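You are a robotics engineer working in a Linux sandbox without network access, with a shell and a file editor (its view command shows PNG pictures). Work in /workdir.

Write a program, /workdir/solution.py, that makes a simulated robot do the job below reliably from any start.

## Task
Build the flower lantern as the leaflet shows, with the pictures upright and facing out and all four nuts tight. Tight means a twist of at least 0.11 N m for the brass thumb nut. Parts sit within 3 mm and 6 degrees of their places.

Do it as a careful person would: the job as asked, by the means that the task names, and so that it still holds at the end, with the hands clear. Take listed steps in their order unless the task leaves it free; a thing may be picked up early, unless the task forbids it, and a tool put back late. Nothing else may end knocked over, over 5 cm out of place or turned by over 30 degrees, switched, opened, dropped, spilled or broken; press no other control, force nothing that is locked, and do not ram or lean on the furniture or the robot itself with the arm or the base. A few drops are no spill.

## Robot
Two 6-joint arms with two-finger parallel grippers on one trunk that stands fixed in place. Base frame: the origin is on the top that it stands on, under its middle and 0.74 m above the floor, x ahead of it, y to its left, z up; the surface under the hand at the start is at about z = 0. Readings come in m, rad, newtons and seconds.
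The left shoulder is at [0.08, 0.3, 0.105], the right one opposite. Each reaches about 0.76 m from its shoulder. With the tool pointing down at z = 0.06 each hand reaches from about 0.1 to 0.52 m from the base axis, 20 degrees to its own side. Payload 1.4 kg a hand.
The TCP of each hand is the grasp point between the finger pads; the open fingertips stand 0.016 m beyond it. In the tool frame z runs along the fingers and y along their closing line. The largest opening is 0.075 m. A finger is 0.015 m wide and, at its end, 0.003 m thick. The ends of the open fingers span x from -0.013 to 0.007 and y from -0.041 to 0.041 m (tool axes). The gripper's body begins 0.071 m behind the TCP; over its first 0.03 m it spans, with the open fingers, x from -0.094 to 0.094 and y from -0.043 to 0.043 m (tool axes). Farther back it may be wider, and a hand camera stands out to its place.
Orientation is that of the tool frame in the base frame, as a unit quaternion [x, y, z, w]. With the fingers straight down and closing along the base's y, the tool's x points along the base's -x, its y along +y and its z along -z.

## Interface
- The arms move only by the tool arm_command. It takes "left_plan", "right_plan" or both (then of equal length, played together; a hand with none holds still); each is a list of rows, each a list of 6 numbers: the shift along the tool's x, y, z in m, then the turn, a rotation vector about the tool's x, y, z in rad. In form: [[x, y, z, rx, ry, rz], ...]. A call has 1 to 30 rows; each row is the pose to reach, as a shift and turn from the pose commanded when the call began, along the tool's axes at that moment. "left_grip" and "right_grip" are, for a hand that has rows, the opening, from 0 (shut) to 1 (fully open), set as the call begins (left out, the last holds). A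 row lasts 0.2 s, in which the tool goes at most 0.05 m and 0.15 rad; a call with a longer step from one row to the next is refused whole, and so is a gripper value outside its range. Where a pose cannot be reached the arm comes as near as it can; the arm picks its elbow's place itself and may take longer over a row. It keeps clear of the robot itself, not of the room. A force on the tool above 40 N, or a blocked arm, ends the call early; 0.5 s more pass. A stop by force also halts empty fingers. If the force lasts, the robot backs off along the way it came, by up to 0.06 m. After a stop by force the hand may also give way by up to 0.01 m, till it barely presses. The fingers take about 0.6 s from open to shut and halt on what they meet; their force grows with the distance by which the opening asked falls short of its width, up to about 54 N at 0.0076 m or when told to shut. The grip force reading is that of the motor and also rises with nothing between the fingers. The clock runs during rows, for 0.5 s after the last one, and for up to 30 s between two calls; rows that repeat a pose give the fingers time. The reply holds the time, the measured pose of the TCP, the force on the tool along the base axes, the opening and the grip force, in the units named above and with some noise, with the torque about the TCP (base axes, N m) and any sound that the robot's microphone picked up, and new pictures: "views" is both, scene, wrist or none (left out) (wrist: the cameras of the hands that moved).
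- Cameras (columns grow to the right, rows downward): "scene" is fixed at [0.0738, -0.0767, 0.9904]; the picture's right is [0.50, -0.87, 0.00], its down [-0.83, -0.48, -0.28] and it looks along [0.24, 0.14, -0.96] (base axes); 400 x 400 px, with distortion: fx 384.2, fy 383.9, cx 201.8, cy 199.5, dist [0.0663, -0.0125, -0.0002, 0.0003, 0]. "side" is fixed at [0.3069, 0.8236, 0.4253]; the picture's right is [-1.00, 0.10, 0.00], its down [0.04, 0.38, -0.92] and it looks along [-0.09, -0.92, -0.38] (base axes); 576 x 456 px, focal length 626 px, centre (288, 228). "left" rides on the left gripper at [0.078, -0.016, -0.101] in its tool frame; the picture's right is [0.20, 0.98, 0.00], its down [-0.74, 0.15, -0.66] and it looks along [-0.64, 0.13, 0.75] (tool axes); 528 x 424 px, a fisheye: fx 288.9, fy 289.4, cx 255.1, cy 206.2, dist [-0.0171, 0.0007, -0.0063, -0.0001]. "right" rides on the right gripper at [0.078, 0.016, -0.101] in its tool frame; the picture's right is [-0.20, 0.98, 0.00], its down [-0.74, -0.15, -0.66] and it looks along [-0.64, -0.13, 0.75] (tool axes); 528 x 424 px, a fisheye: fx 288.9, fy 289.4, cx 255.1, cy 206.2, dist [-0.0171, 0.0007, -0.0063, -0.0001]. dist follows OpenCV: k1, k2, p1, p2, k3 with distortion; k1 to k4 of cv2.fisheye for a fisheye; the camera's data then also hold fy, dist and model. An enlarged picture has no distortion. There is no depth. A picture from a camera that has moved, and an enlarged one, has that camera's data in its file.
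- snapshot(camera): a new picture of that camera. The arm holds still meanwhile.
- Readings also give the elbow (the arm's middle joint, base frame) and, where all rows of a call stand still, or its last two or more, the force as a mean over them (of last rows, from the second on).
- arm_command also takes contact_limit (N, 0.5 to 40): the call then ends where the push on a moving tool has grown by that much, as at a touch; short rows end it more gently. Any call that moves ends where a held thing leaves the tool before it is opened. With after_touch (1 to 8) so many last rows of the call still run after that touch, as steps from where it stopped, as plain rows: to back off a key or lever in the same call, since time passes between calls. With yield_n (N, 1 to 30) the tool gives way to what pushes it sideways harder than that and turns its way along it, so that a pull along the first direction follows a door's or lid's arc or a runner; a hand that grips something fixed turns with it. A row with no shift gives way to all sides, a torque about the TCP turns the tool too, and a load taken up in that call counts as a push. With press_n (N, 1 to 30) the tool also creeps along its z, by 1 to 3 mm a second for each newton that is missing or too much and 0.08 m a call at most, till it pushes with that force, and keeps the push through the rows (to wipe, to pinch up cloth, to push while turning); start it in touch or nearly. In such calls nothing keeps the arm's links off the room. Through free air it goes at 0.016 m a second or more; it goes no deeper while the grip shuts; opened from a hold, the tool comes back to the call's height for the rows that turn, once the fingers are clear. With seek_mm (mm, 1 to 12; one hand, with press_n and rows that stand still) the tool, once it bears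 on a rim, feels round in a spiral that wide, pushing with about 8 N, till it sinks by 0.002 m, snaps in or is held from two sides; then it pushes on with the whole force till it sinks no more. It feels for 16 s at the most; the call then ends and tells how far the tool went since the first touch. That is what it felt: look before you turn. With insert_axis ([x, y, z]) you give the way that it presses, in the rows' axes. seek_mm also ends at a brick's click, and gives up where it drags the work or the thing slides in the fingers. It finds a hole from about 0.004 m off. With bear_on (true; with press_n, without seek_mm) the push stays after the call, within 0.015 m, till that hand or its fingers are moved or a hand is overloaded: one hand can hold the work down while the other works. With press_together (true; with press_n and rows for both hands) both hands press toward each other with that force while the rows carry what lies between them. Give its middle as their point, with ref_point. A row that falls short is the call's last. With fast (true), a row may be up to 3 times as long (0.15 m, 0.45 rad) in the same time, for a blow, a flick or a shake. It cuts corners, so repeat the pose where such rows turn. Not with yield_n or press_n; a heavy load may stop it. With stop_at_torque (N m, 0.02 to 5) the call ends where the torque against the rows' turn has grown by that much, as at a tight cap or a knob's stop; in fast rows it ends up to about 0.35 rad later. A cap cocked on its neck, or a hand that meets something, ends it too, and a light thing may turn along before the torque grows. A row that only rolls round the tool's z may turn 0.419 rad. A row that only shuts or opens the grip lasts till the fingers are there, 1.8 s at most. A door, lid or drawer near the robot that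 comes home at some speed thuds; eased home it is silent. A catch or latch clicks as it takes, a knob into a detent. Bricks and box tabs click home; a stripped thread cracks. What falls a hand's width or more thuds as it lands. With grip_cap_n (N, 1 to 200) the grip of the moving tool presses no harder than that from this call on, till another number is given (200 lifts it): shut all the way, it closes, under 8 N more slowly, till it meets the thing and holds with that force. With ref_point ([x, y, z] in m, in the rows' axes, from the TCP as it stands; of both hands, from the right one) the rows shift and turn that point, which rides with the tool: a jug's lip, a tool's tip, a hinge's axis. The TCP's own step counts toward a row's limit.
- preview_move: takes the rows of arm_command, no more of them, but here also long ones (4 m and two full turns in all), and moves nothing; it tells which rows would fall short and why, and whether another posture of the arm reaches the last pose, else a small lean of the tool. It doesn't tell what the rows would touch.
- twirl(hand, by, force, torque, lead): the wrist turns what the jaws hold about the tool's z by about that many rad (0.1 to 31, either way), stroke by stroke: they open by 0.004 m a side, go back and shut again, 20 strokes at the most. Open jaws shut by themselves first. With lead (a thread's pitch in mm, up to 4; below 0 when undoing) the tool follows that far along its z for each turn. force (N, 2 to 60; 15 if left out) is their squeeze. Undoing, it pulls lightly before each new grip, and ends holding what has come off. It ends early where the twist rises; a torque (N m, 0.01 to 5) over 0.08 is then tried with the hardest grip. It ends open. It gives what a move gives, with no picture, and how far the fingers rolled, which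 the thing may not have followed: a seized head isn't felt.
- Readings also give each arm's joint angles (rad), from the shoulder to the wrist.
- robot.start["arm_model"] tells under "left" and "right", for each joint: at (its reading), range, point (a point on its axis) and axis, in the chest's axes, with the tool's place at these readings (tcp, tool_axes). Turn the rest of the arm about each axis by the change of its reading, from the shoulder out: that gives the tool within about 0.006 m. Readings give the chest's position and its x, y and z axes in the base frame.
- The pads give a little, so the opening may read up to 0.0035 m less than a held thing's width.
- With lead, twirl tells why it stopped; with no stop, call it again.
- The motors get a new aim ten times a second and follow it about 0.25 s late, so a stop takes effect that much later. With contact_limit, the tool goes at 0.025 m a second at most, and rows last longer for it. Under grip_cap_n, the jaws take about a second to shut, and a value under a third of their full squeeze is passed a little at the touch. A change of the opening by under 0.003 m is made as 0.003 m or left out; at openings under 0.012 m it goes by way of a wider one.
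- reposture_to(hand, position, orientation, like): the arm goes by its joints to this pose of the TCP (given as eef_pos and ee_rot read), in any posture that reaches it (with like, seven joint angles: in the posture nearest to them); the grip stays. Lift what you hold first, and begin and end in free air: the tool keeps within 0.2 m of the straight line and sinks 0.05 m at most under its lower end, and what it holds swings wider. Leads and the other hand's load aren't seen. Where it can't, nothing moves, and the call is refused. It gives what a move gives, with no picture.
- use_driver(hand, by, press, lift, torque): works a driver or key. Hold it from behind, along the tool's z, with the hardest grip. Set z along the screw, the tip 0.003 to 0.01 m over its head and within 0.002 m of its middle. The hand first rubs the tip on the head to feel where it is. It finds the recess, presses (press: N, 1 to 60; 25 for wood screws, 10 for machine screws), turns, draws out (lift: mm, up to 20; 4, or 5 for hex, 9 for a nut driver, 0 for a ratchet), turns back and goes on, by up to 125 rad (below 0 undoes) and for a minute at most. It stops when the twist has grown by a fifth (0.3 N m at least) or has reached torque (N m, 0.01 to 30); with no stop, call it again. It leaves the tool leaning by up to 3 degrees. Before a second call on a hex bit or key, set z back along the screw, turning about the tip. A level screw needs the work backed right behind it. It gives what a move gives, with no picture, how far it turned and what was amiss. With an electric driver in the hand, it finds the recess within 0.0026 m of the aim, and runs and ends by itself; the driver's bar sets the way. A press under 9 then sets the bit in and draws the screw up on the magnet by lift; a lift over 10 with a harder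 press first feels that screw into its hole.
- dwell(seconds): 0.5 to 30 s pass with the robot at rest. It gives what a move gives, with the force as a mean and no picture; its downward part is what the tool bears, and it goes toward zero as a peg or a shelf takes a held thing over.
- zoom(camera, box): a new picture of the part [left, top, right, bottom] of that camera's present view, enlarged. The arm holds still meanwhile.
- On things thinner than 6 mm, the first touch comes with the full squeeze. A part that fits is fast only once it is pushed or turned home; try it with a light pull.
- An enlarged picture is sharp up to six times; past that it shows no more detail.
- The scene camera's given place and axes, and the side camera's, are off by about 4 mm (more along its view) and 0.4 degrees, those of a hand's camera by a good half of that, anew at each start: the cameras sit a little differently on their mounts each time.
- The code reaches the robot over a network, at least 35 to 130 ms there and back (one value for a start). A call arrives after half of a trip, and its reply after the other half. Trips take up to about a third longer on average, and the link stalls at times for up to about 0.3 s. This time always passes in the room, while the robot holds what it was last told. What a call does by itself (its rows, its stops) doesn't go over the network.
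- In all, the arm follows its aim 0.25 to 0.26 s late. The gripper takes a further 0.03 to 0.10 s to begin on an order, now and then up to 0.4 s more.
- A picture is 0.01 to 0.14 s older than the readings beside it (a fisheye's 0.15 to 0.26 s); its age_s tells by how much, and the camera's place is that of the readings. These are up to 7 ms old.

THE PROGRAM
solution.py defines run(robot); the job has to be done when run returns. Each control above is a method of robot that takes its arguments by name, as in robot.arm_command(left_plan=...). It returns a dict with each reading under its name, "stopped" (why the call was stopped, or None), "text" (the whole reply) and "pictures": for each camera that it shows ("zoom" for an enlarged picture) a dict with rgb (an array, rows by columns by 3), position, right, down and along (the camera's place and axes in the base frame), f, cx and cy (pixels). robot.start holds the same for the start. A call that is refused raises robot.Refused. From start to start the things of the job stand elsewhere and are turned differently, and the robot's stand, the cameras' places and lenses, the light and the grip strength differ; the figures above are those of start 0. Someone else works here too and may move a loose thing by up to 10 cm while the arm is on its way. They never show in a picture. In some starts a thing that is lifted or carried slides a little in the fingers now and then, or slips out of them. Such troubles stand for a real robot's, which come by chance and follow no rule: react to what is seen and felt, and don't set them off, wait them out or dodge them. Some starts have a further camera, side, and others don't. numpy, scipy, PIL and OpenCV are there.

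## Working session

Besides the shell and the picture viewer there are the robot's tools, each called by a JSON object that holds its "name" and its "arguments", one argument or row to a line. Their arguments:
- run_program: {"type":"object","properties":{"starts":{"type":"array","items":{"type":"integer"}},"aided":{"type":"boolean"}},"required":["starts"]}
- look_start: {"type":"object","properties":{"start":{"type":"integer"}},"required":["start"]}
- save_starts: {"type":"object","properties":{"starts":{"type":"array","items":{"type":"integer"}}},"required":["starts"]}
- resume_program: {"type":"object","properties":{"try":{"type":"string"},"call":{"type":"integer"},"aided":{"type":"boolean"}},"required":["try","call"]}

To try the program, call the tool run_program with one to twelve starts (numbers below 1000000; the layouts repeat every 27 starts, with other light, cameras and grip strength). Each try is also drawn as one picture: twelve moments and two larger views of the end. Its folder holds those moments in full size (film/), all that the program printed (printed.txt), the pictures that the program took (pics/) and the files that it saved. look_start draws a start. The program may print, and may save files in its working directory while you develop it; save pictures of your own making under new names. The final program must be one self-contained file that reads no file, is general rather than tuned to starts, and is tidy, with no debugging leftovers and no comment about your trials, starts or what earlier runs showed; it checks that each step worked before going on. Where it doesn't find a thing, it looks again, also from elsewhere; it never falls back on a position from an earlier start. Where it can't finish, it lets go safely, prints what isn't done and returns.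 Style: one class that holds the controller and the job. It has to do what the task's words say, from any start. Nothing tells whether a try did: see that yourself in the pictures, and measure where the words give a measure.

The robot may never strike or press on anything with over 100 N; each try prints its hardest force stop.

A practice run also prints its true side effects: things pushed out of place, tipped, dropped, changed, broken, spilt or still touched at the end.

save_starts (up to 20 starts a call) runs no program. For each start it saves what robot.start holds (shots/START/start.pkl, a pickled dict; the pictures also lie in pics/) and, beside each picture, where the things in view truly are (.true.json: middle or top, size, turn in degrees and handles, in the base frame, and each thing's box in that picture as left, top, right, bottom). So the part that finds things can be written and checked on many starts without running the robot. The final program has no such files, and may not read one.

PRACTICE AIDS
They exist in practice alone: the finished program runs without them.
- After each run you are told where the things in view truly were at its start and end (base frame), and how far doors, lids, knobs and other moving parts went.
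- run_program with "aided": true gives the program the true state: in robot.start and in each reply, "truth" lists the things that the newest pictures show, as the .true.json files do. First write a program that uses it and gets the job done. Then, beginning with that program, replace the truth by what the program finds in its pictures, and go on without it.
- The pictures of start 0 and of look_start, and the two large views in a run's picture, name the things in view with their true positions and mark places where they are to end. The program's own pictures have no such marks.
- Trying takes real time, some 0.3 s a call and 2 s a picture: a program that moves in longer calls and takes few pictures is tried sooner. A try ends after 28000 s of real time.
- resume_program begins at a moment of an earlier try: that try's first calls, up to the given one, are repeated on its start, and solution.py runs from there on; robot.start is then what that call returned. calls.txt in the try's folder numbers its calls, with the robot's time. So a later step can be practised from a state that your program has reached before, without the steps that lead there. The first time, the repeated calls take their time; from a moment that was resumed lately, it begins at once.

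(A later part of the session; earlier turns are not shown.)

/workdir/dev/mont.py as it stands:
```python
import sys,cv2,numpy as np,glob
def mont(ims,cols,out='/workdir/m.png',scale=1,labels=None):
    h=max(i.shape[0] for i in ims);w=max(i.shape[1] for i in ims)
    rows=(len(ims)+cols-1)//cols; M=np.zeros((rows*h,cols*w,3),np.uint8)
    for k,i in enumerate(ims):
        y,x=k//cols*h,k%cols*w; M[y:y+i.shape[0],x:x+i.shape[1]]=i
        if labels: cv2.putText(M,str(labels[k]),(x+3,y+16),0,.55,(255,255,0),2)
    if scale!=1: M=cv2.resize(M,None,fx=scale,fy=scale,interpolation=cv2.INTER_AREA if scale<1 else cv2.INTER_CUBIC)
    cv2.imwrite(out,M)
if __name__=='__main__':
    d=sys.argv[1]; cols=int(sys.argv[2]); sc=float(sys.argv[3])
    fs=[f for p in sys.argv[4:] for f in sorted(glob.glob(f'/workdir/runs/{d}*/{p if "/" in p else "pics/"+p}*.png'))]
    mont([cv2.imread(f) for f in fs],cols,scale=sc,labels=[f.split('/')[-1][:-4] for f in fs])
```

```bash
cd /workdir/runs; for s in 190 191; do echo "#### $s"; grep -E "==|TROUBLE|CRASH|FALLEN|PINCHED|STOPPED|TEXT|SURVEYED" 045_start$s/log.txt | awk '/DROP/{f=1} f' | cut -c1-230 | head -48; done
```

```text
#### 190
[345 443s 705r] == DROP at [269.75 -23.33 161.09]
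[350 448s 711r] TROUBLE the panel is not in the fingers advance:2140 install:1781 insert:1750 sight:1690 refit_held:1471 check_hold:1457
[359 458s 724r] FALLEN? lost [ 422. -206.  200.] up [-0. -0.  1.] n [ 0.33 -0.94 -0.  ] T[  20.8 -180.7  144.1] tilt 0.1/6
[362 463s 730r] FALLEN? lost [ 422. -206.  200.] up [-0. -0.  1.] n [ 0.33 -0.94 -0.  ] T[  20.8 -180.7  144.1] tilt 0.1/6
[365 469s 737r] FALLEN? lost [ 422. -206.  200.] up [-0. -0.  1.] n [ 0.33 -0.94 -0.  ] T[  20.8 -180.7  144.1] tilt 0.1/6
[368 474s 743r] FALLEN? lost [ 422. -206.  200.] up [-0. -0.  1.] n [ 0.33 -0.94 -0.  ] T[  20.8 -180.7  144.1] tilt 0.1/6
[371 478s 749r] FALLEN? lost [ 422. -206.  200.] up [-0. -0.  1.] n [ 0.33 -0.94 -0.  ] T[  20.8 -180.7  144.1] tilt 0.1/6
[374 483s 756r] FALLEN? fallen [ 372. -681.   54.] up [ 0.88  0.44  0.19] n [-0.31  0.22  0.92] T[ -28.8 -656.2   -2.2] tilt 79.0/6
[374 483s 756r] SURVEYED lost: []
[374 483s 756r] == SCOOP right cost 3.2 gape 37 slant 60 [ 29.23   0.    12.  ] fallen [ 372. -681.   54.] up [ 0.88  0.44  0.19] n [-0.31  0.22  0.92] T[ -28.8 -656.2   -2.2] tilt 79.0/6
[376 489s 760r] TROUBLE the fallen panel is not where it was advance:2122 scoop:1647
[384 499s 772r] FALLEN? lost [ 372. -681.   54.] up [ 0.88  0.44  0.19] n [-0.31  0.22  0.92] T[ -28.8 -656.2   -2.2] tilt 79.0/6
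[387 504s 779r] FALLEN? lost [ 372. -681.   54.] up [ 0.88  0.44  0.19] n [-0.31  0.22  0.92] T[ -28.8 -656.2   -2.2] tilt 79.0/6
[390 510s 786r] FALLEN? fallen [190.  -1.   7.] up [ 0.98 -0.17  0.11] n [-0.11  0.    0.99] T[-1.3  6.8 -0.2] tilt 83.6/96
[390 510s 786r] SURVEYED lost: []
[390 510s 786r] == INSTALL panel right at [331.93 -18.8    8.96] lean 25 cost 1.2
[418 546s 854r] == STEER panel right at [ 419.05 -191.98   31.12] lean 30 cost 12.1 turn -90 [-7.97  7.84]
[445 571s 914r] == INSTALL panel right at [395.87 -18.67   9.13] lean 25 cost 1.2
[484 615s 993r] == STEER panel right at [ 409.05 -188.52   31.1 ] lean 15 cost 6.6 turn -90 [-1.92  4.62]
[511 640s 1047r] == INSTALL panel right at [459.98 -18.63   8.85] lean 25 cost 1.4
[551 686s 1122r] TROUBLE no panel can be brought to its place advance:2144
[560 700s 1137r] FALLEN? fallen [190.  -2.   7.] up [ 0.98 -0.17  0.1 ] n [-0.1  -0.    0.99] T[-1.4  6.   0.2] tilt 84.2/96
[560 700s 1137r] SURVEYED lost: []
[560 700s 1138r] TROUBLE no panel can be brought to its place advance:2144
[568 713s 1151r] FALLEN? fallen [190.  -0.   6.] up [ 0.98 -0.17  0.11] n [-0.11  0.02  0.99] T[-0.9  7.8 -0.8] tilt 83.8/96
[568 713s 1151r] SURVEYED lost: []
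[568 713s 1152r] TROUBLE no panel can be brought to its place advance:2144
[576 724s 1165r] FALLEN? fallen [190.  -2.   7.] up [ 0.98 -0.17  0.1 ] n [-0.1  -0.    0.99] T[-1.3  6.3 -0.1] tilt 84.1/96
[576 724s 1165r] SURVEYED lost: []
[576 724s 1166r] TROUBLE no panel can be brought to its place advance:2144
[584 736s 1180r] FALLEN? fallen [190.  -1.   7.] up [ 0.98 -0.17  0.1 ] n [-0.11 -0.    0.99] T[-1.1  6.5 -0.4] tilt 84.1/96
[584 736s 1180r] SURVEYED lost: []
[584 736s 1181r] TROUBLE no panel can be brought to its place advance:2144
[592 748s 1194r] FALLEN? fallen [190.  -0.   7.] up [ 0.98 -0.17  0.1 ] n [-0.1   0.03  0.99] T[-1.1  7.8 -0.5] tilt 84.1/96
[592 748s 1194r] SURVEYED lost: []
[592 748s 1195r] TROUBLE no panel can be brought to its place advance:2144
[600 759s 1209r] FALLEN? fallen [ 192.    1.    4.] up [ 0.98 -0.17  0.12] n [-0.13  0.01  0.99] T[ 0.6  9.4 -3.1] tilt 82.8/96
[600 759s 1209r] SURVEYED lost: []
[600 759s 1210r] TROUBLE no panel can be brought to its place advance:2144
[608 771s 1225r] FALLEN? fallen [191.  -0.   5.] up [ 0.98 -0.17  0.11] n [-0.11  0.    0.99] T[-0.   7.7 -1.6] tilt 83.8/96
[608 771s 1225r] SURVEYED lost: []
[608 771s 1227r] TROUBLE no panel can be brought to its place advance:2144
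[616 784s 1241r] FALLEN? fallen [190.  -1.   7.] up [ 0.98 -0.17  0.1 ] n [-0.1   0.03  0.99] T[-1.2  7.1  0.1] tilt 84.2/96
[616 784s 1241r] SURVEYED lost: []
[616 784s 1243r] TROUBLE no panel can be brought to its place advance:2144
[624 798s 1257r] FALLEN? fallen [190.  -2.   7.] up [ 0.98 -0.17  0.1 ] n [-0.1  -0.    0.99] T[-1.4  6.1  0.1] tilt 84.3/96
[624 798s 1257r] SURVEYED lost: []
[624 798s 1258r] TROUBLE no panel can be brought to its place advance:2144
#### 191
[259 350s 521r] == DROP at [ 325.98  194.08  248.25]
[260 351s 522r]    TEXT heard: thud
[264 354s 528r] TROUBLE the panel is not in the fingers advance:2140 install:1781 insert:1750 sight:1690 refit_held:1471 check_hold:1457
[273 364s 541r] FALLEN? lost [ 356.   42.  201.] up [-0.  0.  1.] n [ 0.35  0.94 -0.  ] T[  18.8 -232.9  145.4] tilt 0.3/5
[276 369s 548r] FALLEN? lost [ 356.   42.  201.] up [-0.  0.  1.] n [ 0.35  0.94 -0.  ] T[  18.8 -232.9  145.4] tilt 0.3/5
[279 375s 555r] FALLEN? lost [ 356.   42.  201.] up [-0.  0.  1.] n [ 0.35  0.94 -0.  ] T[  18.8 -232.9  145.4] tilt 0.3/5
[282 381s 562r] FALLEN? lost [ 356.   42.  201.] up [-0.  0.  1.] n [ 0.35  0.94 -0.  ] T[  18.8 -232.9  145.4] tilt 0.3/5
[285 386s 569r] FALLEN? lost [ 356.   42.  201.] up [-0.  0.  1.] n [ 0.35  0.94 -0.  ] T[  18.8 -232.9  145.4] tilt 0.3/5
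[288 391s 576r] FALLEN? lost [ 356.   42.  201.] up [-0.  0.  1.] n [ 0.35  0.94 -0.  ] T[  18.8 -232.9  145.4] tilt 0.3/5
[291 398s 584r] FALLEN? lost [ 356.   42.  201.] up [-0.  0.  1.] n [ 0.35  0.94 -0.  ] T[  18.8 -232.9  145.4] tilt 0.3/5
[294 405s 592r] FALLEN? lost [ 356.   42.  201.] up [-0.  0.  1.] n [ 0.35  0.94 -0.  ] T[  18.8 -232.9  145.4] tilt 0.3/5
[297 410s 599r] FALLEN? lost [ 356.   42.  201.] up [-0.  0.  1.] n [ 0.35  0.94 -0.  ] T[  18.8 -232.9  145.4] tilt 0.3/5
[297 410s 599r] SURVEYED lost: ['panel']
[297 410s 599r] == INSTALL panel left at [ 336.07  281.06    9.05] lean 20 cost 1.6
[336 458s 677r] FALLEN? lost [ 356.   42.  201.] up [-0.  0.  1.] n [ 0.35  0.94 -0.  ] T[-26.2 -63.9 122.4] tilt 0.3/0
[339 462s 684r] FALLEN? lost [ 356.   42.  201.] up [-0.  0.  1.] n [ 0.35  0.94 -0.  ] T[-26.2 -63.9 122.4] tilt 0.3/0
[342 467s 689r] FALLEN? lost [ 356.   42.  201.] up [-0.  0.  1.] n [ 0.35  0.94 -0.  ] T[-26.2 -63.9 122.4] tilt 0.3/0
[345 471s 696r] FALLEN? lost [ 356.   42.  201.] up [-0.  0.  1.] n [ 0.35  0.94 -0.  ] T[-26.2 -63.9 122.4] tilt 0.3/0
[348 476s 702r] FALLEN? lost [ 356.   42.  201.] up [-0.  0.  1.] n [ 0.35  0.94 -0.  ] T[-26.2 -63.9 122.4] tilt 0.3/0
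[351 481s 709r] FALLEN? lost [ 356.   42.  201.] up [-0.  0.  1.] n [ 0.35  0.94 -0.  ] T[-26.2 -63.9 122.4] tilt 0.3/0
[354 489s 718r] FALLEN? lost [ 356.   42.  201.] up [-0.  0.  1.] n [ 0.35  0.94 -0.  ] T[-26.2 -63.9 122.4] tilt 0.3/0
[357 496s 726r] FALLEN? lost [ 356.   42.  201.] up [-0.  0.  1.] n [ 0.35  0.94 -0.  ] T[-26.2 -63.9 122.4] tilt 0.3/0
[360 501s 733r] FALLEN? lost [ 356.   42.  201.] up [-0.  0.  1.] n [ 0.35  0.94 -0.  ] T[-26.2 -63.9 122.4] tilt 0.3/0
[360 501s 733r] SURVEYED lost: ['panel']
[360 501s 733r] == INSTALL panel left at [ 399.68  280.67    8.87] lean 25 cost 1.6
[398 548s 807r] FALLEN? lost [ 356.   42.  201.] up [-0.  0.  1.] n [ 0.35  0.94 -0.  ] T[   7.8   20.1  122.4] tilt 0.3/0
[401 554s 815r] FALLEN? lost [ 356.   42.  201.] up [-0.  0.  1.] n [ 0.35  0.94 -0.  ] T[   7.8   20.1  122.4] tilt 0.3/0
[404 559s 822r] FALLEN? lost [ 356.   42.  201.] up [-0.  0.  1.] n [ 0.35  0.94 -0.  ] T[   7.8   20.1  122.4] tilt 0.3/0
[407 564s 829r] FALLEN? lost [ 356.   42.  201.] up [-0.  0.  1.] n [ 0.35  0.94 -0.  ] T[   7.8   20.1  122.4] tilt 0.3/0
[410 570s 836r] FALLEN? lost [ 356.   42.  201.] up [-0.  0.  1.] n [ 0.35  0.94 -0.  ] T[   7.8   20.1  122.4] tilt 0.3/0
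[413 574s 843r] FALLEN? lost [ 356.   42.  201.] up [-0.  0.  1.] n [ 0.35  0.94 -0.  ] T[   7.8   20.1  122.4] tilt 0.3/0
[416 580s 850r] FALLEN? lost [ 356.   42.  201.] up [-0.  0.  1.] n [ 0.35  0.94 -0.  ] T[   7.8   20.1  122.4] tilt 0.3/0
[419 587s 858r] FALLEN? lost [ 356.   42.  201.] up [-0.  0.  1.] n [ 0.35  0.94 -0.  ] T[   7.8   20.1  122.4] tilt 0.3/0
[422 593s 865r] FALLEN? lost [ 356.   42.  201.] up [-0.  0.  1.] n [ 0.35  0.94 -0.  ] T[   7.8   20.1  122.4] tilt 0.3/0
[422 593s 865r] SURVEYED lost: ['panel']
[422 593s 866r] == STEER panel left at [ 383.94  112.85   30.92] lean 15 cost 3.3 turn 60 [-61.4    7.42]
[458 632s 951r] FALLEN? lost [ 356.   42.  201.] up [-0.  0.  1.] n [ 0.35  0.94 -0.  ] T[  30.8    9.1  122.4] tilt 0.3/0
[461 637s 957r] FALLEN? lost [ 356.   42.  201.] up [-0.  0.  1.] n [ 0.35  0.94 -0.  ] T[  30.8    9.1  122.4] tilt 0.3/0
[464 641s 964r] FALLEN? lost [ 356.   42.  201.] up [-0.  0.  1.] n [ 0.35  0.94 -0.  ] T[  30.8    9.1  122.4] tilt 0.3/0
[467 646s 971r] FALLEN? lost [ 356.   42.  201.] up [-0.  0.  1.] n [ 0.35  0.94 -0.  ] T[  30.8    9.1  122.4] tilt 0.3/0
[470 651s 977r] FALLEN? lost [ 356.   42.  201.] up [-0.  0.  1.] n [ 0.35  0.94 -0.  ] T[  30.8    9.1  122.4] tilt 0.3/0
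[473 658s 984r] FALLEN? lost [ 356.   42.  201.] up [-0.  0.  1.] n [ 0.35  0.94 -0.  ] T[  30.8    9.1  122.4] tilt 0.3/0
[476 664s 990r] FALLEN? lost [ 356.   42.  201.] up [-0.  0.  1.] n [ 0.35  0.94 -0.  ] T[  30.8    9.1  122.4] tilt 0.3/0
[479 671s 998r] FALLEN? lost [ 356.   42.  201.] up [-0.  0.  1.] n [ 0.35  0.94 -0.  ] T[  30.8    9.1  122.4] tilt 0.3/0
[482 675s 1003r] FALLEN? lost [ 356.   42.  201.] up [-0.  0.  1.] n [ 0.35  0.94 -0.  ] T[  30.8    9.1  122.4] tilt 0.3/0
[482 675s 1003r] SURVEYED lost: ['panel']
[482 675s 1003r] == INSTALL panel left at [ 462.93  280.69    9.15] lean 20 cost 1.4
[520 722s 1074r] FALLEN? lost [ 356.   42.  201.] up [-0.  0.  1.] n [ 0.35  0.94 -0.  ] T[  30.8    9.1  122.4] tilt 0.3/0
```

```bash
cd /workdir/runs; for s in 191 192 200; do echo "#### $s"; grep -E "==|TROUBLE|CRASH|FALLEN\? fallen|PINCHED|STOPPED|TEXT|FOUND|SEATED" 045_start$s/log.txt | awk '/DROP/{f=1} f' | cut -c1-200 | sed 's/advance:.*install:[0-9]*//' | tail -n +$([ $s = 191 ] && echo 10 || echo 1) | head -52; done; tail -n1 045_start*/log.txt
```

```text
#### 191
[513 712s 1062r]    SEATED panel [-0.24  0.06  0.51]mm [-0.25 -0.04  0.51]deg
[529 738s 1096r] FALLEN? fallen [ 512.  257.   52.] up [ 0.06 -1.   -0.04] n [-0.95 -0.07  0.29] T[240.7 150.3 -27.4] tilt 92.2/0
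[529 738s 1096r] == SCOOP left cost 4.1 gape 22 slant 36 [ 27.5    0.    82.65] fallen [ 512.  257.   52.] up [ 0.06 -1.   -0.04] n [-0.95 -0.07  0.29] T[240.7 150.3 -27.4] tilt 92.2/0
[532 746s 1102r] TROUBLE the fallen panel is not where it was advance:2122 scoop:1647
[558 790s 1158r] FALLEN? fallen [ 399. -416.   38.] up [ 0.37 -0.85  0.38] n [-0.32  0.26  0.91] T[  74.1 -448.6  -40.8] tilt 67.8/0
[558 790s 1158r] == SCOOP right cost 4.6 gape 37 slant 60 [ 27.5    0.    12.35] fallen [ 399. -416.   38.] up [ 0.37 -0.85  0.38] n [-0.32  0.26  0.91] T[  74.1 -448.6  -40.8] tilt 67.8/0
[561 800s 1164r] TROUBLE the fallen panel is not where it was advance:2122 scoop:1647
[575 824s 1192r] FALLEN? fallen [ 517.  240.   61.] up [ 0.68  0.09  0.73] n [-0.36 -0.83  0.43] T[246.1 133.  -17.8] tilt 42.9/0
[575 824s 1192r] == SCOOP left cost 3.5 gape 13 slant 0 [ 27.5    0.    82.65] fallen [ 517.  240.   61.] up [ 0.68  0.09  0.73] n [-0.36 -0.83  0.43] T[246.1 133.  -17.8] tilt 42.9/0
[578 835s 1199r] TROUBLE the fallen panel is not where it was advance:2122 scoop:1647
[611 890s 1270r] TROUBLE no panel can be brought to its place advance:2144
[622 905s 1289r] FALLEN? fallen [ 281.  287.   13.] up [-0.56 -0.    0.83] n [-0.83  0.   -0.56] T[ 143.    57.    10.9] tilt 34.4/90
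[622 905s 1289r] == SCOOP left cost 3.7 gape 19 slant 24 [-29.23   0.    83.  ] fallen [ 281.  287.   13.] up [-0.56 -0.    0.83] n [-0.83  0.   -0.56] T[ 143.    57.    10.9] tilt 34.4/90
[631 926s 1302r] TROUBLE the panel is not in the fingers advance:2122 scoop:1655 pinch:1633 check_hold:1457
[661 972s 1359r] FALLEN? fallen [ 405. -426.   35.] up [ 0.35 -0.84  0.42] n [-0.3   0.33  0.9 ] T[  79.9 -458.9  -43.8] tilt 64.9/0
[661 972s 1360r] == SCOOP right cost 5.3 gape 37 slant 60 [ 15.8   0.   83. ] fallen [ 405. -426.   35.] up [ 0.35 -0.84  0.42] n [-0.3   0.33  0.9 ] T[  79.9 -458.9  -43.8] tilt 64.9/0
[665 982s 1367r] TROUBLE the fallen panel is not where it was advance:2122 scoop:1647
[685 1012s 1405r] FALLEN? fallen [143. 240.  -2.] up [ 0.07 -1.   -0.  ] n [-0.01 -0.    1.  ] T[ 4.9  9.8 -3.9] tilt 90.1/90
[685 1012s 1450r] TROUBLE no panel can be brought to its place advance:2144
[693 1051s 1475r] FALLEN? fallen [ 141.  238.    1.] up [ 0.08 -1.    0.02] n [-0.01  0.02  1.  ] T[ 3.3  8.2 -1.3] tilt 89.0/90
[693 1051s 1516r] TROUBLE no panel can be brought to its place advance:2144
[701 1089s 1540r] FALLEN? fallen [ 141.  238.    1.] up [ 0.08 -1.    0.02] n [-0.01  0.02  1.  ] T[ 3.2  7.8 -0.9] tilt 89.0/90
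[701 1089s 1580r] TROUBLE no panel can be brought to its place advance:2144
[709 1127s 1603r] FALLEN? fallen [ 141.  238.    1.] up [ 0.08 -1.    0.02] n [-0.01  0.02  1.  ] T[ 3.2  8.1 -1.2] tilt 89.0/90
[709 1127s 1639r] TROUBLE no panel can be brought to its place advance:2144
[717 1165s 1662r] FALLEN? fallen [ 141.  238.    1.] up [ 0.08 -1.    0.02] n [-0.    0.02  1.  ] T[ 3.1  7.7 -0.7] tilt 88.9/90
[717 1165s 1695r] TROUBLE no panel can be brought to its place advance:2144
[725 1202s 1718r] FALLEN? fallen [ 141.  236.    2.] up [ 0.09 -1.   -0.  ] n [ 0. -0.  1.] T[ 3.1  5.9 -0.3] tilt 90.2/90
[725 1202s 1749r] TROUBLE no panel can be brought to its place advance:2144
#### 192
[275 347s 620r] == DROP at [ 322.44  202.81  223.9 ]
[276 348s 622r]    TEXT heard: thud
[280 352s 627r] TROUBLE the panel is not in the fingers  insert:1750 sight:1690 refit_held:1471 check_hold:1457
[289 364s 641r] FALLEN? fallen [ 390.  231.   23.] up [-0.9   0.44 -0.  ] n [-0.01 -0.01  1.  ] T[  3.6 -15.3  -2.3] tilt 90.2/90
[289 364s 641r] == SCOOP left cost 4.2 gape 14 slant 36 [ 29.23   0.    89.  ] fallen [ 390.  231.   23.] up [-0.9   0.44 -0.  ] n [-0.01 -0.01  1.  ] T[  3.6 -15.3  -2.3] tilt 90.2/90
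[302 387s 668r] PINCHED 0.0022 [ 28.38   0.34  89.89] [ 4.34 -0.17  1.92]mm [ 0.27  2.21  0.2 ]deg held [ 392.  228.  111.] up [-0.81  0.44  0.4 ] n [ 0.34 -0.22  0.92] T[  2.2 -18.   -0.7] tilt 66.5/
[302 387s 668r] == REGRIP (np.float64(3.1), array([ 126. ,   34. ,   47.5]), array([-3.19,  0.  , 77.36]))
[314 407s 691r] PINCHED 0.0022 [-3.23  0.12 76.78] [-0.66  0.19 -0.09]mm [ 0.07 -0.3   0.12]deg held [ 125.   33.   72.] up [-0.02  0.05  1.  ] n [-0.87 -0.5   0.01] T[  1.1 -15.6   0.6] tilt 3.1/3
[314 407s 691r] == INSTALL panel left held cost 1.9
[337 433s 740r] TROUBLE the panel is not seen in its place 
[370 496s 818r] == INSTALL panel left at [ 411.73  309.14    9.06] lean 25 cost 2.6
[407 540s 898r]    SEATED panel [-0.08 -0.    0.04]mm [-0.14 -0.29  0.73]deg
[438 592s 966r] TROUBLE no panel can be brought to its place advance:2144
[467 639s 1024r] FALLEN? fallen [ 466.  274.   59.] up [ 0.71  0.18  0.68] n [-0.35 -0.75  0.57] T[152.2 129.7 -20.4] tilt 47.4/0
[467 639s 1024r] == SCOOP left cost 2.6 gape 13 slant 0 [ 27.5    0.    82.65] fallen [ 466.  274.   59.] up [ 0.71  0.18  0.68] n [-0.35 -0.75  0.57] T[152.2 129.7 -20.4] tilt 47.4/0
[481 664s 1038r] TROUBLE the panel is not in the fingers advance:2122 scoop:1655 pinch:1633 check_hold:1457
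[514 714s 1100r] TROUBLE no panel can be brought to its place advance:2144
[546 769s 1169r] TROUBLE no panel can be brought to its place advance:2144
[578 821s 1239r] TROUBLE no panel can be brought to its place advance:2144
[610 878s 1307r] TROUBLE no panel can be brought to its place advance:2144
[642 928s 1370r] TROUBLE no panel can be brought to its place advance:2144
[674 980s 1437r] TROUBLE no panel can be brought to its place advance:2144
[685 998s 1457r] FALLEN? fallen [ 416.  313.   23.] up [-0.68 -0.07  0.73] n [-0.74  0.   -0.68] T[101.8 169.5 -56.3] tilt 42.8/0
[685 998s 1458r] == SCOOP left cost 2.4 gape 13 slant 0 [ 29.23   0.    83.  ] fallen [ 416.  313.   23.] up [-0.68 -0.07  0.73] n [-0.74  0.   -0.68] T[101.8 169.5 -56.3] tilt 42.8/0
[697 1023s 1472r] TROUBLE the panel is not in the fingers advance:2122 scoop:1655 pinch:1633 check_hold:1457
[730 1081s 1539r] TROUBLE no panel can be brought to its place advance:2144
[738 1093s 1551r] FALLEN? fallen [ 455.  295.   60.] up [-0.44  0.82  0.37] n [-0.51 -0.57  0.65] T[140.9 151.1 -19. ] tilt 68.3/0
[738 1093s 1551r] == SCOOP left cost 2.3 gape 16 slant 12 [-29.23   0.    83.  ] fallen [ 455.  295.   60.] up [-0.44  0.82  0.37] n [-0.51 -0.57  0.65] T[140.9 151.1 -19. ] tilt 68.3/0
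[741 1098s 1555r] TROUBLE the fallen panel is not where it was advance:2122 scoop:1647
[756 1120s 1581r] FALLEN? fallen [ 467. -175.   47.] up [-0.08  0.28  0.96] n [-0.88  0.44 -0.2 ] T[ 151.9 -229.3  -32.2] tilt 16.8/0
[756 1120s 1581r] == SLIDE right [-32.34  -1.34] fallen [ 467. -175.   47.] up [-0.08  0.28  0.96] n [-0.88  0.44 -0.2 ] T[ 151.9 -229.3  -32.2] tilt 16.8/0
#### 200
[223 266s 474r] == DROP at [275.55 -17.92 227.42]
[224 267s 475r]    TEXT heard: thud
[228 270s 479r] TROUBLE the panel is not in the fingers  insert:1750 sight:1690 refit_held:1471 check_hold:1457
[237 282s 492r] FALLEN? fallen [ 319.   75.   36.] up [ 0.08 -0.99  0.1 ] n [ 0.89  0.03 -0.46] T[-10.3   3.5 -20. ] tilt 84.1/6
[237 282s 492r] == SCOOP right cost 2.7 gape 37 slant 60 [-0.  0. 83.] fallen [ 319.   75.   36.] up [ 0.08 -0.99  0.1 ] n [ 0.89  0.03 -0.46] T[-10.3   3.5 -20. ] tilt 84.1/6
[250 310s 532r] TROUBLE the panel is not in the fingers advance:2122 scoop:1655 pinch:1633 check_hold:1457
[253 315s 536r]    TEXT right hand out of reach, approached as far as the arm can: row 2 (row 2: joint 4 at its end (1 is at the shoulder); short by 0.012 m and 0.0 rad)
[260 322s 548r] FALLEN? fallen [ 330.  107.   39.] up [-0.04 -0.99  0.11] n [ 0.86 -0.09 -0.51] T[11.9 23.1 -8.8] tilt 83.5/90
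[260 322s 548r] == SCOOP left cost 3.2 gape 19 slant 24 [-27.5    0.    12.35] fallen [ 330.  107.   39.] up [-0.04 -0.99  0.11] n [ 0.86 -0.09 -0.51] T[11.9 23.1 -8.8] tilt 83.5/90
[285 366s 588r] TROUBLE the fallen panel is not where it was advance:2122 scoop:1647
[317 432s 672r] == INSTALL panel right at [ 324.19   83.07    9.21] lean 25 cost 1.3
[377 512s 872r] TROUBLE the panel does not go into its place  insert:1770
[410 572s 979r] == INSTALL panel right held cost 0.5
[460 632s 1143r] TROUBLE the panel does not go into its place  insert:1770
[492 686s 1247r] == INSTALL panel right held cost 0.5
[541 740s 1408r] TROUBLE the panel does not go into its place  insert:1770
[642 892s 1646r] == INSTALL panel right at [ 388.28   86.49    9.13] lean 30 cost 1.5
[678 932s 1704r]    SEATED panel [-0.    0.11  0.22]mm [-0.51 -0.09 -0.3 ]deg
[691 952s 1729r] FOUND panel[ 324   83    9]t0 T[ 4.5 -0.7 -6.5] tilt 3.0/90
[709 994s 1781r] == STEER panel left at [365.15 -93.37  31.27] lean 35 cost 9.3 turn -70 [-6.22 19.65]
[764 1076s 1901r] FALLEN? fallen [398. -77.  83.] up [ 0.73 -0.68 -0.07] n [ 0.68  0.73 -0.03] T[ 1.7  8.5  4.5] tilt 94.3/0
[764 1076s 1901r] == SCOOP left cost 3.1 gape 19 slant 24 [-29.23   0.    12.  ] fallen [398. -77.  83.] up [ 0.73 -0.68 -0.07] n [ 0.68  0.73 -0.03] T[ 1.7  8.5  4.5] tilt 94.3/0
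[778 1101s 1929r] TROUBLE the panel is not in the fingers advance:2122 scoop:1655 pinch:1633 check_hold:1457
[811 1157s 2011r] == INSTALL panel right at [ 324.     83.18    9.05] lean 25 cost 1.1
[825 1188s 2051r] TROUBLE the lantern is not where it was  insert:1750 sight:1689 view_lantern:1449
[834 1204s 2073r] FOUND base[344 -87   9]t0 T[-0.1 11.6 -0.5] tilt 0.0/0
[858 1244s 2148r] == INSTALL panel right held cost 0.9
[1068 1490s 2712r] TROUBLE the panel does not go into its place  insert:1770
[1089 1527s 2784r] FALLEN? fallen [ 504.  110.   40.] up [ 0.92  0.4   0.01] n [-0.09  0.22 -0.97] T[ 46.1  32.1 -15.7] tilt 89.7/6
[1101 1544s 2818r] == INSTALL panel right held cost 1.1
[1301 1798s 3472r] TROUBLE the panel does not go into its place  insert:1770
[1351 1861s 3594r] FOUND panel[ 324   82    9]t0 T[-2.3 10.2  0.3] tilt 3.0/3
[1375 1911s 3666r] == SCOOP left cost 2.2 gape 22 slant 36 [-27.5   0.   28.5] fallen [ 504.  110.   40.] up [ 0.92  0.4   0.01] n [-0.09  0.22 -0.97] T[ 46.1  31.1 -15.7] tilt 89.7/6
[1379 1922s 3673r] TROUBLE the fallen panel is not where it was advance:2122 scoop:1647
==> 045_start190/log.txt <==
[642 831s 1290r] END ['panel']

==> 045_start191/log.txt <==
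[728 1242s 1767r] END ['panel']

==> 045_start192/log.txt <==
[785 1172s 1622r] END ['panel']

==> 045_start200/log.txt <==
[1381 1930s 3678r] END ['candle', 'panel']
```

```bash
cd /workdir/runs; awk -F'[[ ]' '$2>=314 && $2<=352' 045_start192/log.txt | grep -v "grid\|STATE" | cut -c1-190 | head -70; ls 045_start192/dbg | tr '\n' ' ' | cut -c1-1500 | tail -c 600; cd ../dev; cat p3_look.py
```

```text
[314 407s 691r]    fit panel held [ 0.33 -0.19  0.58]mm [-0.23 -0.2  -0.12]deg share 0.92 168
[314 407s 691r] PINCHED 0.0022 [-3.23  0.12 76.78] [-0.66  0.19 -0.09]mm [ 0.07 -0.3   0.12]deg held [ 125.   33.   72.] up [-0.02  0.05  1.  ] n [-0.87 -0.5   0.01] T[  1.1 -15.6   0.6] til
[314 407s 691r] == INSTALL panel left held cost 1.9
[317 412s 698r]    fit base loose [ 0.13 -0.43  0.07]mm [ 0.   -0.   -0.05]deg share 0.65 72
[317 412s 698r]    fit panel held [-0.08  0.23 -0.11]mm [ 0.1   0.02  0.01]deg share 0.98 168
[317 412s 699r]    fit panel held [-0.08  0.24 -0.16]mm [ 0.17  0.02  0.01]deg share 0.98 168
[317 412s 699r]    HELD [ 0.24 -0.08 -0.07]mm [ 0.    0.1  -0.02]deg T[  0.5 -16.    0.7] tilt 0.5/1
[317 412s 699r]    fit post placed [ 0.  0.  0.]mm [ 0.  0.  0.]deg share 0.0 0
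[317 412s 699r]    fit post placed [ 0.12  0.23 -0.05]mm [-0.02  0.03  1.62]deg share 0.91 174
[317 412s 699r]    REL panel [  11.03    2.17  120.19]mm [ 0.47  0.26  0.19]deg F [-1.5  0.  -0.3]
[320 415s 704r]    fit base loose [ 0.09  2.14  0.06]mm [-0.02  0.    0.98]deg share 0.64 78
[320 415s 704r]    fit panel held [-0.03 -0.03 -0.02]mm [ 0.01 -0.    0.01]deg share 0.98 126
[320 415s 704r]    fit panel held [-0.02 -0.03 -0.12]mm [ 0.15  0.    0.  ]deg share 0.98 126
[320 415s 704r]    HELD [-0.   -0.04  0.  ]mm [-0.   -0.   -0.01]deg T[  0.5 -16.3   0.5] tilt 0.2/0
[320 415s 704r]    fit post placed [ 0.03  0.17 -0.05]mm [-0.01  0.    0.07]deg share 0.35 20
[320 415s 704r]    fit post placed [-0.84 -1.1   0.62]mm [ 0.07 -0.03  1.08]deg share 0.87 111
[320 415s 704r]    REL panel [  0.52  -0.76 101.02]mm [ 0.04  0.15 -0.04]deg F [ 0.   0.2  0. ]
[326 422s 712r]    lag 1.3 F [ 0.6 -0.2  0.6]
[329 426s 721r]    lag 1.5 F [ 0.1  0.8 -0.5]
[333 430s 734r]    fit base loose [-0.12 -1.79  0.04]mm [ 0.01 -0.   -0.82]deg share 1.0 12
[333 430s 734r]    fit panel held [ 0.  0.  0.]mm [ 0.  0.  0.]deg share 0.0 0
[333 430s 734r]    fit panel held [ 0.  0.  0.]mm [ 0.  0.  0.]deg share 0.0 0
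[333 430s 734r]    fit panel held [ 0.  0.  0.]mm [ 0.  0.  0.]deg share 0.0 0
[333 430s 734r]    fit panel held [ 0.  0.  0.]mm [ 0.  0.  0.]deg share 0.0 0
[333 430s 734r]    fit panel held [ 0.  0.  0.]mm [ 0.  0.  0.]deg share 0.0 0
[333 430s 734r]    fit panel held [ 0.  0.  0.]mm [ 0.  0.  0.]deg share 0.0 0
[333 430s 734r]    fit panel held [ 0.  0.  0.]mm [ 0.  0.  0.]deg share 0.0 0
[333 430s 734r]    fit panel held [ 0.  0.  0.]mm [ 0.  0.  0.]deg share 0.0 0
[333 430s 734r]    fit panel held [ 0.  0.  0.]mm [ 0.  0.  0.]deg share 0.0 0
[333 430s 734r]    HELD [-0.01 -0.05 -0.08]mm [ 0.01 -0.01 -0.  ]deg T[  0.4 -16.4  -0.1] tilt 0.4/0
[333 430s 734r]    fit post placed [-0.55  0.2   0.1 ]mm [ 0.01 -0.    0.78]deg share 0.98 64
[333 430s 734r]    fit post placed [ 0.  0.  0.]mm [ 0.  0.  0.]deg share 0.0 0
[333 430s 734r]    REL panel [-0.23  0.94  0.47]mm [-0.32  0.23  0.36]deg F [-0.1  0.9  0.8]
[337 433s 740r]    fit base loose [-0.09  0.17  0.  ]mm [-0.   -0.    0.18]deg share 0.93 14
[337 433s 740r]    fit panel placed [ 0.  0.  0.]mm [-0. -0. -0.]deg share 0.0 0
[337 433s 740r] TROUBLE the panel is not seen in its place advance:2114 install:1787
[343 443s 749r] explored left 1
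[346 447s 753r] explored left 2
[346 447s 754r]    fit panel lost [ -0.98 -14.25 -14.  ]mm [ 2.89  3.49 -8.67]deg share 0.62 76
[346 447s 754r]    fit panel lost [ 0.38 -2.61 -2.33]mm [-0.11  0.6  -0.02]deg share 0.53 114
[346 447s 754r]    fit panel lost [-3.02  0.11  4.04]mm [ 3.74 -2.64  1.29]deg share 0.67 21
[346 447s 754r]    fit panel lost [ 0.16  0.26  0.3 ]mm [ 0.97  0.13  0.11]deg share 0.8 25
[346 447s 754r] FALLEN? lost [ 361.   84.   78.] up [-0.  0.  1.] n [-1.   -0.01 -0.  ] T[  2.1 -16.7  -0.6] tilt 0.0/0
[349 452s 760r] explored left 3
[349 452s 761r]    fit panel lost [ -0.94 -14.9  -14.56]mm [ 2.77  3.83 -8.68]deg share 0.63 76
[349 452s 761r]    fit panel lost [ 0.9  -3.85 -3.77]mm [ 0.22  0.63  0.35]deg share 0.41 149
[349 452s 761r]    fit panel lost [-5.72 -0.16  6.55]mm [-0.55  2.65 -0.96]deg share 0.59 101
[349 452s 761r] FALLEN? lost [ 361.   84.   78.] up [-0.  0.  1.] n [-1.   -0.01 -0.  ] T[  2.1 -16.7  -0.6] tilt 0.0/0
[352 458s 767r] explored left 4
[352 458s 769r]    fit panel lost [-5.6  -0.08  6.35]mm [-0.69  2.54 -0.97]deg share 0.61 101
[352 458s 769r] FALLEN? lost [ 361.   84.   78.] up [-0.  0.  1.] n [-1.   -0.01 -0.  ] T[  2.1 -16.7  -0.6] tilt 0.0/0
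.jpg 0203.jpg 0204.jpg 0206.jpg 0207.jpg 0215.jpg 0216.jpg 0219.jpg 0220.jpg 0222.jpg 0223.jpg 0231.jpg 0232.jpg 0235.jpg 0236.jpg 0238.jpg 0239.jpg 0243.jpg 0244.jpg 0247.jpg 0248.jpg 0250.jpg 0251.jpg 0259.jpg 0260.jpg 0263.jpg 0264.jpg 0266.jpg 0267.jpg 0272.jpg 0273.jpg 0279.jpg 0280.jpg 0291.jpg 0292.jpg 0301.jpg 0302.jpg 0304.jpg 0305.jpg 0313.jpg 0314.jpg 0316.jpg 0317.jpg 0319.jpg 0320.jpg 0332.jpg 0333.jpg 0336.jpg 0337.jpg 0372.jpg 0373.jpg 0379.jpg 0380.jpg 0383.jpg 0384.jpg 0386.jpg 0387.jpg 0402.jpg 0403.jpg 0406.jpg 0407.jpg 0469.jpg 0470.jpg 0687.jpg 0688.jpg 0740.jpg 0741.jpg 
    # ------------------------------------------------------------------ looking

    def zoom(self, lens, points):
        """An enlarged picture that shows some points, as far as the camera sees them; or None."""
        pixels = self.project(lens, points)
        low, high = np.clip(pixels.min(0) - 4, 0, lens.size), np.clip(pixels.max(0) + 4, 0, lens.size)
        if (high - low).min() < 6:
            return None
        side = np.clip((high - low).max(), lens.size.max() / 6, 330)
        corner = np.clip((low + high - side) / 2, 0.5, lens.size - side - 0.5)
        reply = self.robot.zoom(camera=lens.camera, box=[*corner.tolist(), *(corner + side).tolist()])
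        return self.make_view(lens.camera, reply["pictures"]["zoom"])

    def look(self, arm, *subjects):
        """Pictures from a hand's camera: a wide one that places it on the grid, and one of each set of points."""
        time.sleep(0.25)
        lens = arm.lens
        lens.pose = self.eye(arm)
        spots = place(self.mat, MAT_SPOTS)
        pixels = self.project(lens, spots)
        spots = spots[((pixels > [60, 0]) & (pixels < lens.size - [60, 100])).all(1)]
        spots = spots[~self.hidden(lens.pose[:3, 3], spots, self.blockers() + self.hand_blockers(arm))]
        spots = spots[np.argsort(np.linalg.norm(spots - lens.pose[:3, 3], axis=1))[:120]]
        wide = self.zoom(lens, spots) if len(spots) > 5 else None
        views = [view for view in [wide] + [self.zoom(lens, points) for points in subjects] if view]
        if not views:
            return []
        arm.looks += 1
        arm.mount = nudge(arm.mount, gap(arm.mount, inverse(arm.read) @ views[0].read) / arm.looks)
        self.set_reading(arm, views[0].read @ inverse(arm.mount))
        if wide:
            wide.pose, prior = self.eye(arm), self.eye_cov(arm) + spread(0.1 * MM, 0.03 * DEG)
            fit = self.fit_grid(wide, prior)
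            if fit:
                self.anchor(arm, wide, fit, prior)
        for view in views:
            view.pose, view.hand = self.eye(arm), self.hand_blockers(arm)
        return views

    def anchor(self, arm, view, fit, prior):
        """Settles which lines of the grid a camera sees, and learns from that where it is.

        Where the arm's model leaves a doubt, the green has to end at the mat's outline.
        """
        def outline_met(at):
            view.pose = at
            inside, outside, beyond = [place(self.mat, [MAT_EDGES[:, :3] + MAT_EDGES[:, 6:9] * out * MM]) for out in (-5, 5, 15)]
            return np.sum(self.paint(view, green, inside) * self.paint(view, ~green, outside)
                          - self.paint(view, green, outside) - self.paint(view, green, beyond))

        poses = [pose(self.mat[:3, :2] @ cells * PITCH) @ fit.pose for cells in itertools.product(range(-4, 5), repeat=2)]
        steps, green = np.array([gap(view.pose, at) for at in poses]), self.is_green(view.rgb)
        misses = (steps @ inverse(prior + inverse(fit.information + np.eye(6))) * steps).sum(1)
        best, second = np.argsort(misses)[:2]
        if misses[second] < 4 * misses[best] + 60:
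            scores = np.array([outline_met(at) for at in poses]) - 0.1 * misses
            second, best = np.argsort(scores)[-2:]
            if scores[best] < scores[second] + 6:
                return
        if misses[best] > 25:
            arm.cov[PLAY, PLAY] += np.eye(6) * (0.3 * DEG) ** 2
        self.learn(arm, poses[best], fit.information)
        arm.anchors, arm.green = arm.anchors + 1, np.median(view.rgb[green], axis=0)

    def blockers(self, *skip):
        """The solids of the things, which may hide something from a camera."""
        held = {id(arm.held): self.held_pose(arm) for arm in self.arms.values() if arm.held}
        return [(held.get(id(thing), thing.pose), planes, 0.5 * MM) for thing in self.things
                if thing.state != "lost" and not any(thing is other for other in skip) for planes in thing.shape.solids]

    def hand_blockers(self, arm):
        return [(self.tool(arm), planes, 1.5 * MM) for planes in gripper_shape(arm.side, round(arm.opening / MM)).solids[:5]]

    def vantages(self, arm, points, weights):
        """Poses from which a hand's camera looks at some points, and for each which of them it shows well."""
        count, radial = 1500, points - FOOT * [1, arm.side, 1]
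        pick = self.rng.choice(len(points), size=count, p=weights / weights.sum())
        tools = leaning([0, 0, 0], np.arctan2(radial[pick, 1], radial[pick, 0]) + self.rng.normal(0, 0.9, count),
                        self.rng.uniform(-0.1, 0.6, count)) @ spin(0, self.rng.uniform(-0.25, 0.25, count))
        tools[:, :3, 3] = points[pick] - np.einsum("nij,nj->ni", tools[:, :3, :3], arm.mount[:3, 3] + np.outer(
            self.rng.uniform(0.17, 0.4, count), unit(np.array([-0.33, 0, 0.94]))))
        cloud, tools = self.obstacles(), tools[self.slack(arm, self.aim(arm, tools)) > 0.07]
        clear = (tool for tool in tools if self.hand_clearance(arm, tool[None], cloud) > 0.025)
        tools, shown = np.array(list(itertools.islice(clear, 150))), []
        for arm.lens.pose in tools @ arm.mount if len(tools) else []:
            pixels, sight = self.project(arm.lens, points), arm.lens.pose[:3, 3] - points
            shown.append(((pixels > [105, 10]) & (pixels < [415, 215])).all(1) * np.clip(
                (0.55 - np.linalg.norm(sight, axis=1)) / 0.15, 0, 1) * (unit(sight)[:, 2] > 0.45))
        return tools, np.reshape(shown, (len(tools), len(points)))

    def scan(self, arm, tool, shown):
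        """Takes a hand to a vantage and keeps its picture of the table for the search for parts."""
        self.travel(arm, tool, None if arm.held else FULL_OPENING)
        spots = place(self.mat, TABLE_SPOTS)
        anchors, views = arm.anchors, self.look(arm, np.r_[spots[shown > 0], spots[shown > 0] + 0.09 * Z])
        if views and (arm.anchors > anchors or anchors >= ANCHORS):
            self.keep(views[-1], arm.green)
            self.unseen *= 1 - 0.6 * shown * ~self.hidden(self.eye(arm)[:3, 3], spots + 0.01 * Z, self.blockers())

    def calibrate(self, arm):
        """Learns an arm's errors from views of the mat out of postures that differ widely."""
        on_mat = (abs(TABLE_SPOTS[:, :2]) < MAT_HALF - 0.02).all(1)
        tools, shown = self.vantages(arm, place(self.mat, TABLE_SPOTS), 1.0 * on_mat)
        angles, grid, novelty = self.aim(arm, tools), np.minimum(shown @ on_mat / 70, 1) ** 2, np.full(len(tools), 2.0)
        for _ in range(2 * ANCHORS):
            novelty *= self.slack(arm, self.aim(arm, tools)) > 0.02
            index = np.argmax(grid * novelty * np.sqrt(shown @ (self.unseen * (on_mat + 0.3))))
            self.scan(arm, tools[index], shown[index])
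            if arm.anchors >= ANCHORS:
                return
            novelty = np.minimum(novelty, np.linalg.norm((angles - angles[index]) * [2, 1, 1, 2, 2, 1], axis=1))
        raise Trouble(f"the {arm.name} camera cannot be placed on the mat's grid")

    def explore(self):
        """Looks where the table has been seen the least, with the hand that sees the most of that."""
        options = []
        for arm in self.arms.values():
            tools, shown = self.vantages(arm, place(self.mat, TABLE_SPOTS), self.unseen)
            gains = shown @ self.unseen * (2 if arm is self.working else 1)
            options += [(gains[i], arm.name, tools[i], shown[i]) for i in np.argsort(gains)[-1:]]
        _, name, tool, shown = max(options, key=lambda option: option[0])
        known = self.arms[name].anchors >= ANCHORS
        self.call_up(self.arms[name])
        if known:
            self.scan(self.arms[name], tool, shown)

    def rise(self, arm):
        """Lifts a hand straight out of whatever it is among, and what it holds over the lantern's rods."""
        at = self.tool(arm)
        height = MAT_TOP + ROD_TOP + 0.008 - self.held_pose(arm)[2, 3] if arm.held else min(0.03, 0.17 - at[2, 3])
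        lifted = self.reachable(arm, [pose(Z * max(height, 0.0) * share) @ at for share in (1, 0.95, 0.9, 0.7, 0.4, 0)])
        high = leaning([*at[:2, 3], max(0.23, lifted[2, 3] + 0.03 * bool(arm.held))], np.arctan2(-at[1, 0], -at[0, 0]), 27 * DEG)
        way = np.r_[line(at, lifted, 0.01), line(lifted, high, 0.03)]
        self.follow(arm, self.aim(arm, way) + arm.bias, hold=0)
```

```bash
cd /workdir/dev; cat dm.py; python3 dm.py 045_start192 3 0.7 317 320 333 336 337 407; ls ../runs/045_start192/*.pkl | head -30 | xargs -n1 basename | tr '\n' ' '; cat t53.py; df -h /workdir | tail -1
```

```text
import sys,glob,cv2
from mont import mont
d=glob.glob(f'/workdir/runs/{sys.argv[1]}')[0]; cols=int(sys.argv[2]); sc=float(sys.argv[3]); fs=[]
for a in sys.argv[4:]:
    lo,hi=(a.split('-')+[a])[:2]
    for n in range(int(lo),int(hi)+1): fs+=(glob.glob(f'{d}/dbg/{n:04d}.jpg') or sorted(glob.glob(f'{d}/pics/{n:03d}_*.png')))[:1]
mont([cv2.imread(f) for f in fs],cols,scale=sc,labels=[f.split('/')[-1][:-4] for f in fs]); print(len(fs))
6
state123.pkl state152.pkl state204.pkl state236.pkl state264.pkl state282.pkl state289.pkl state302.pkl state31.pkl state339.pkl state370.pkl state407.pkl state438.pkl state439.pkl state467.pkl state483.pkl state514.pkl state515.pkl state546.pkl state547.pkl state57.pkl state578.pkl state579.pkl state610.pkl state611.pkl state642.pkl state643.pkl state674.pkl state675.pkl state685.pkl from off import *
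for f in sys.argv[1:]:
    B=state(f); B.robot=None
    for v in B.views: v.rgb=v.rgb.astype(np.float32)
    p=B.lost('panel')[0]; old=B.fit; views=B.views; last=p.pose
    def fit(t,views,at,prior):
        r=old(t,views,at,prior); print('   ',len(views),(place(at,Z*.0475)*1e3).round(),at[:3,1],'->',(place(r.pose,Z*.0475)*1e3).round(),r.pose[:3,1],round(r.share,2),r.count); return r
    B.fit=fit
    for n in range(2,len(views)+1,2):
        t0=time.process_time(); B.views=views[:n]; p.state='lost'; p.pose=last; B.detect_fallen(p); print(f,n,p.state,p.pose[:3,2],round(time.process_time()-t0,1))
/dev/vda        252G   29G   53G  35% /
```

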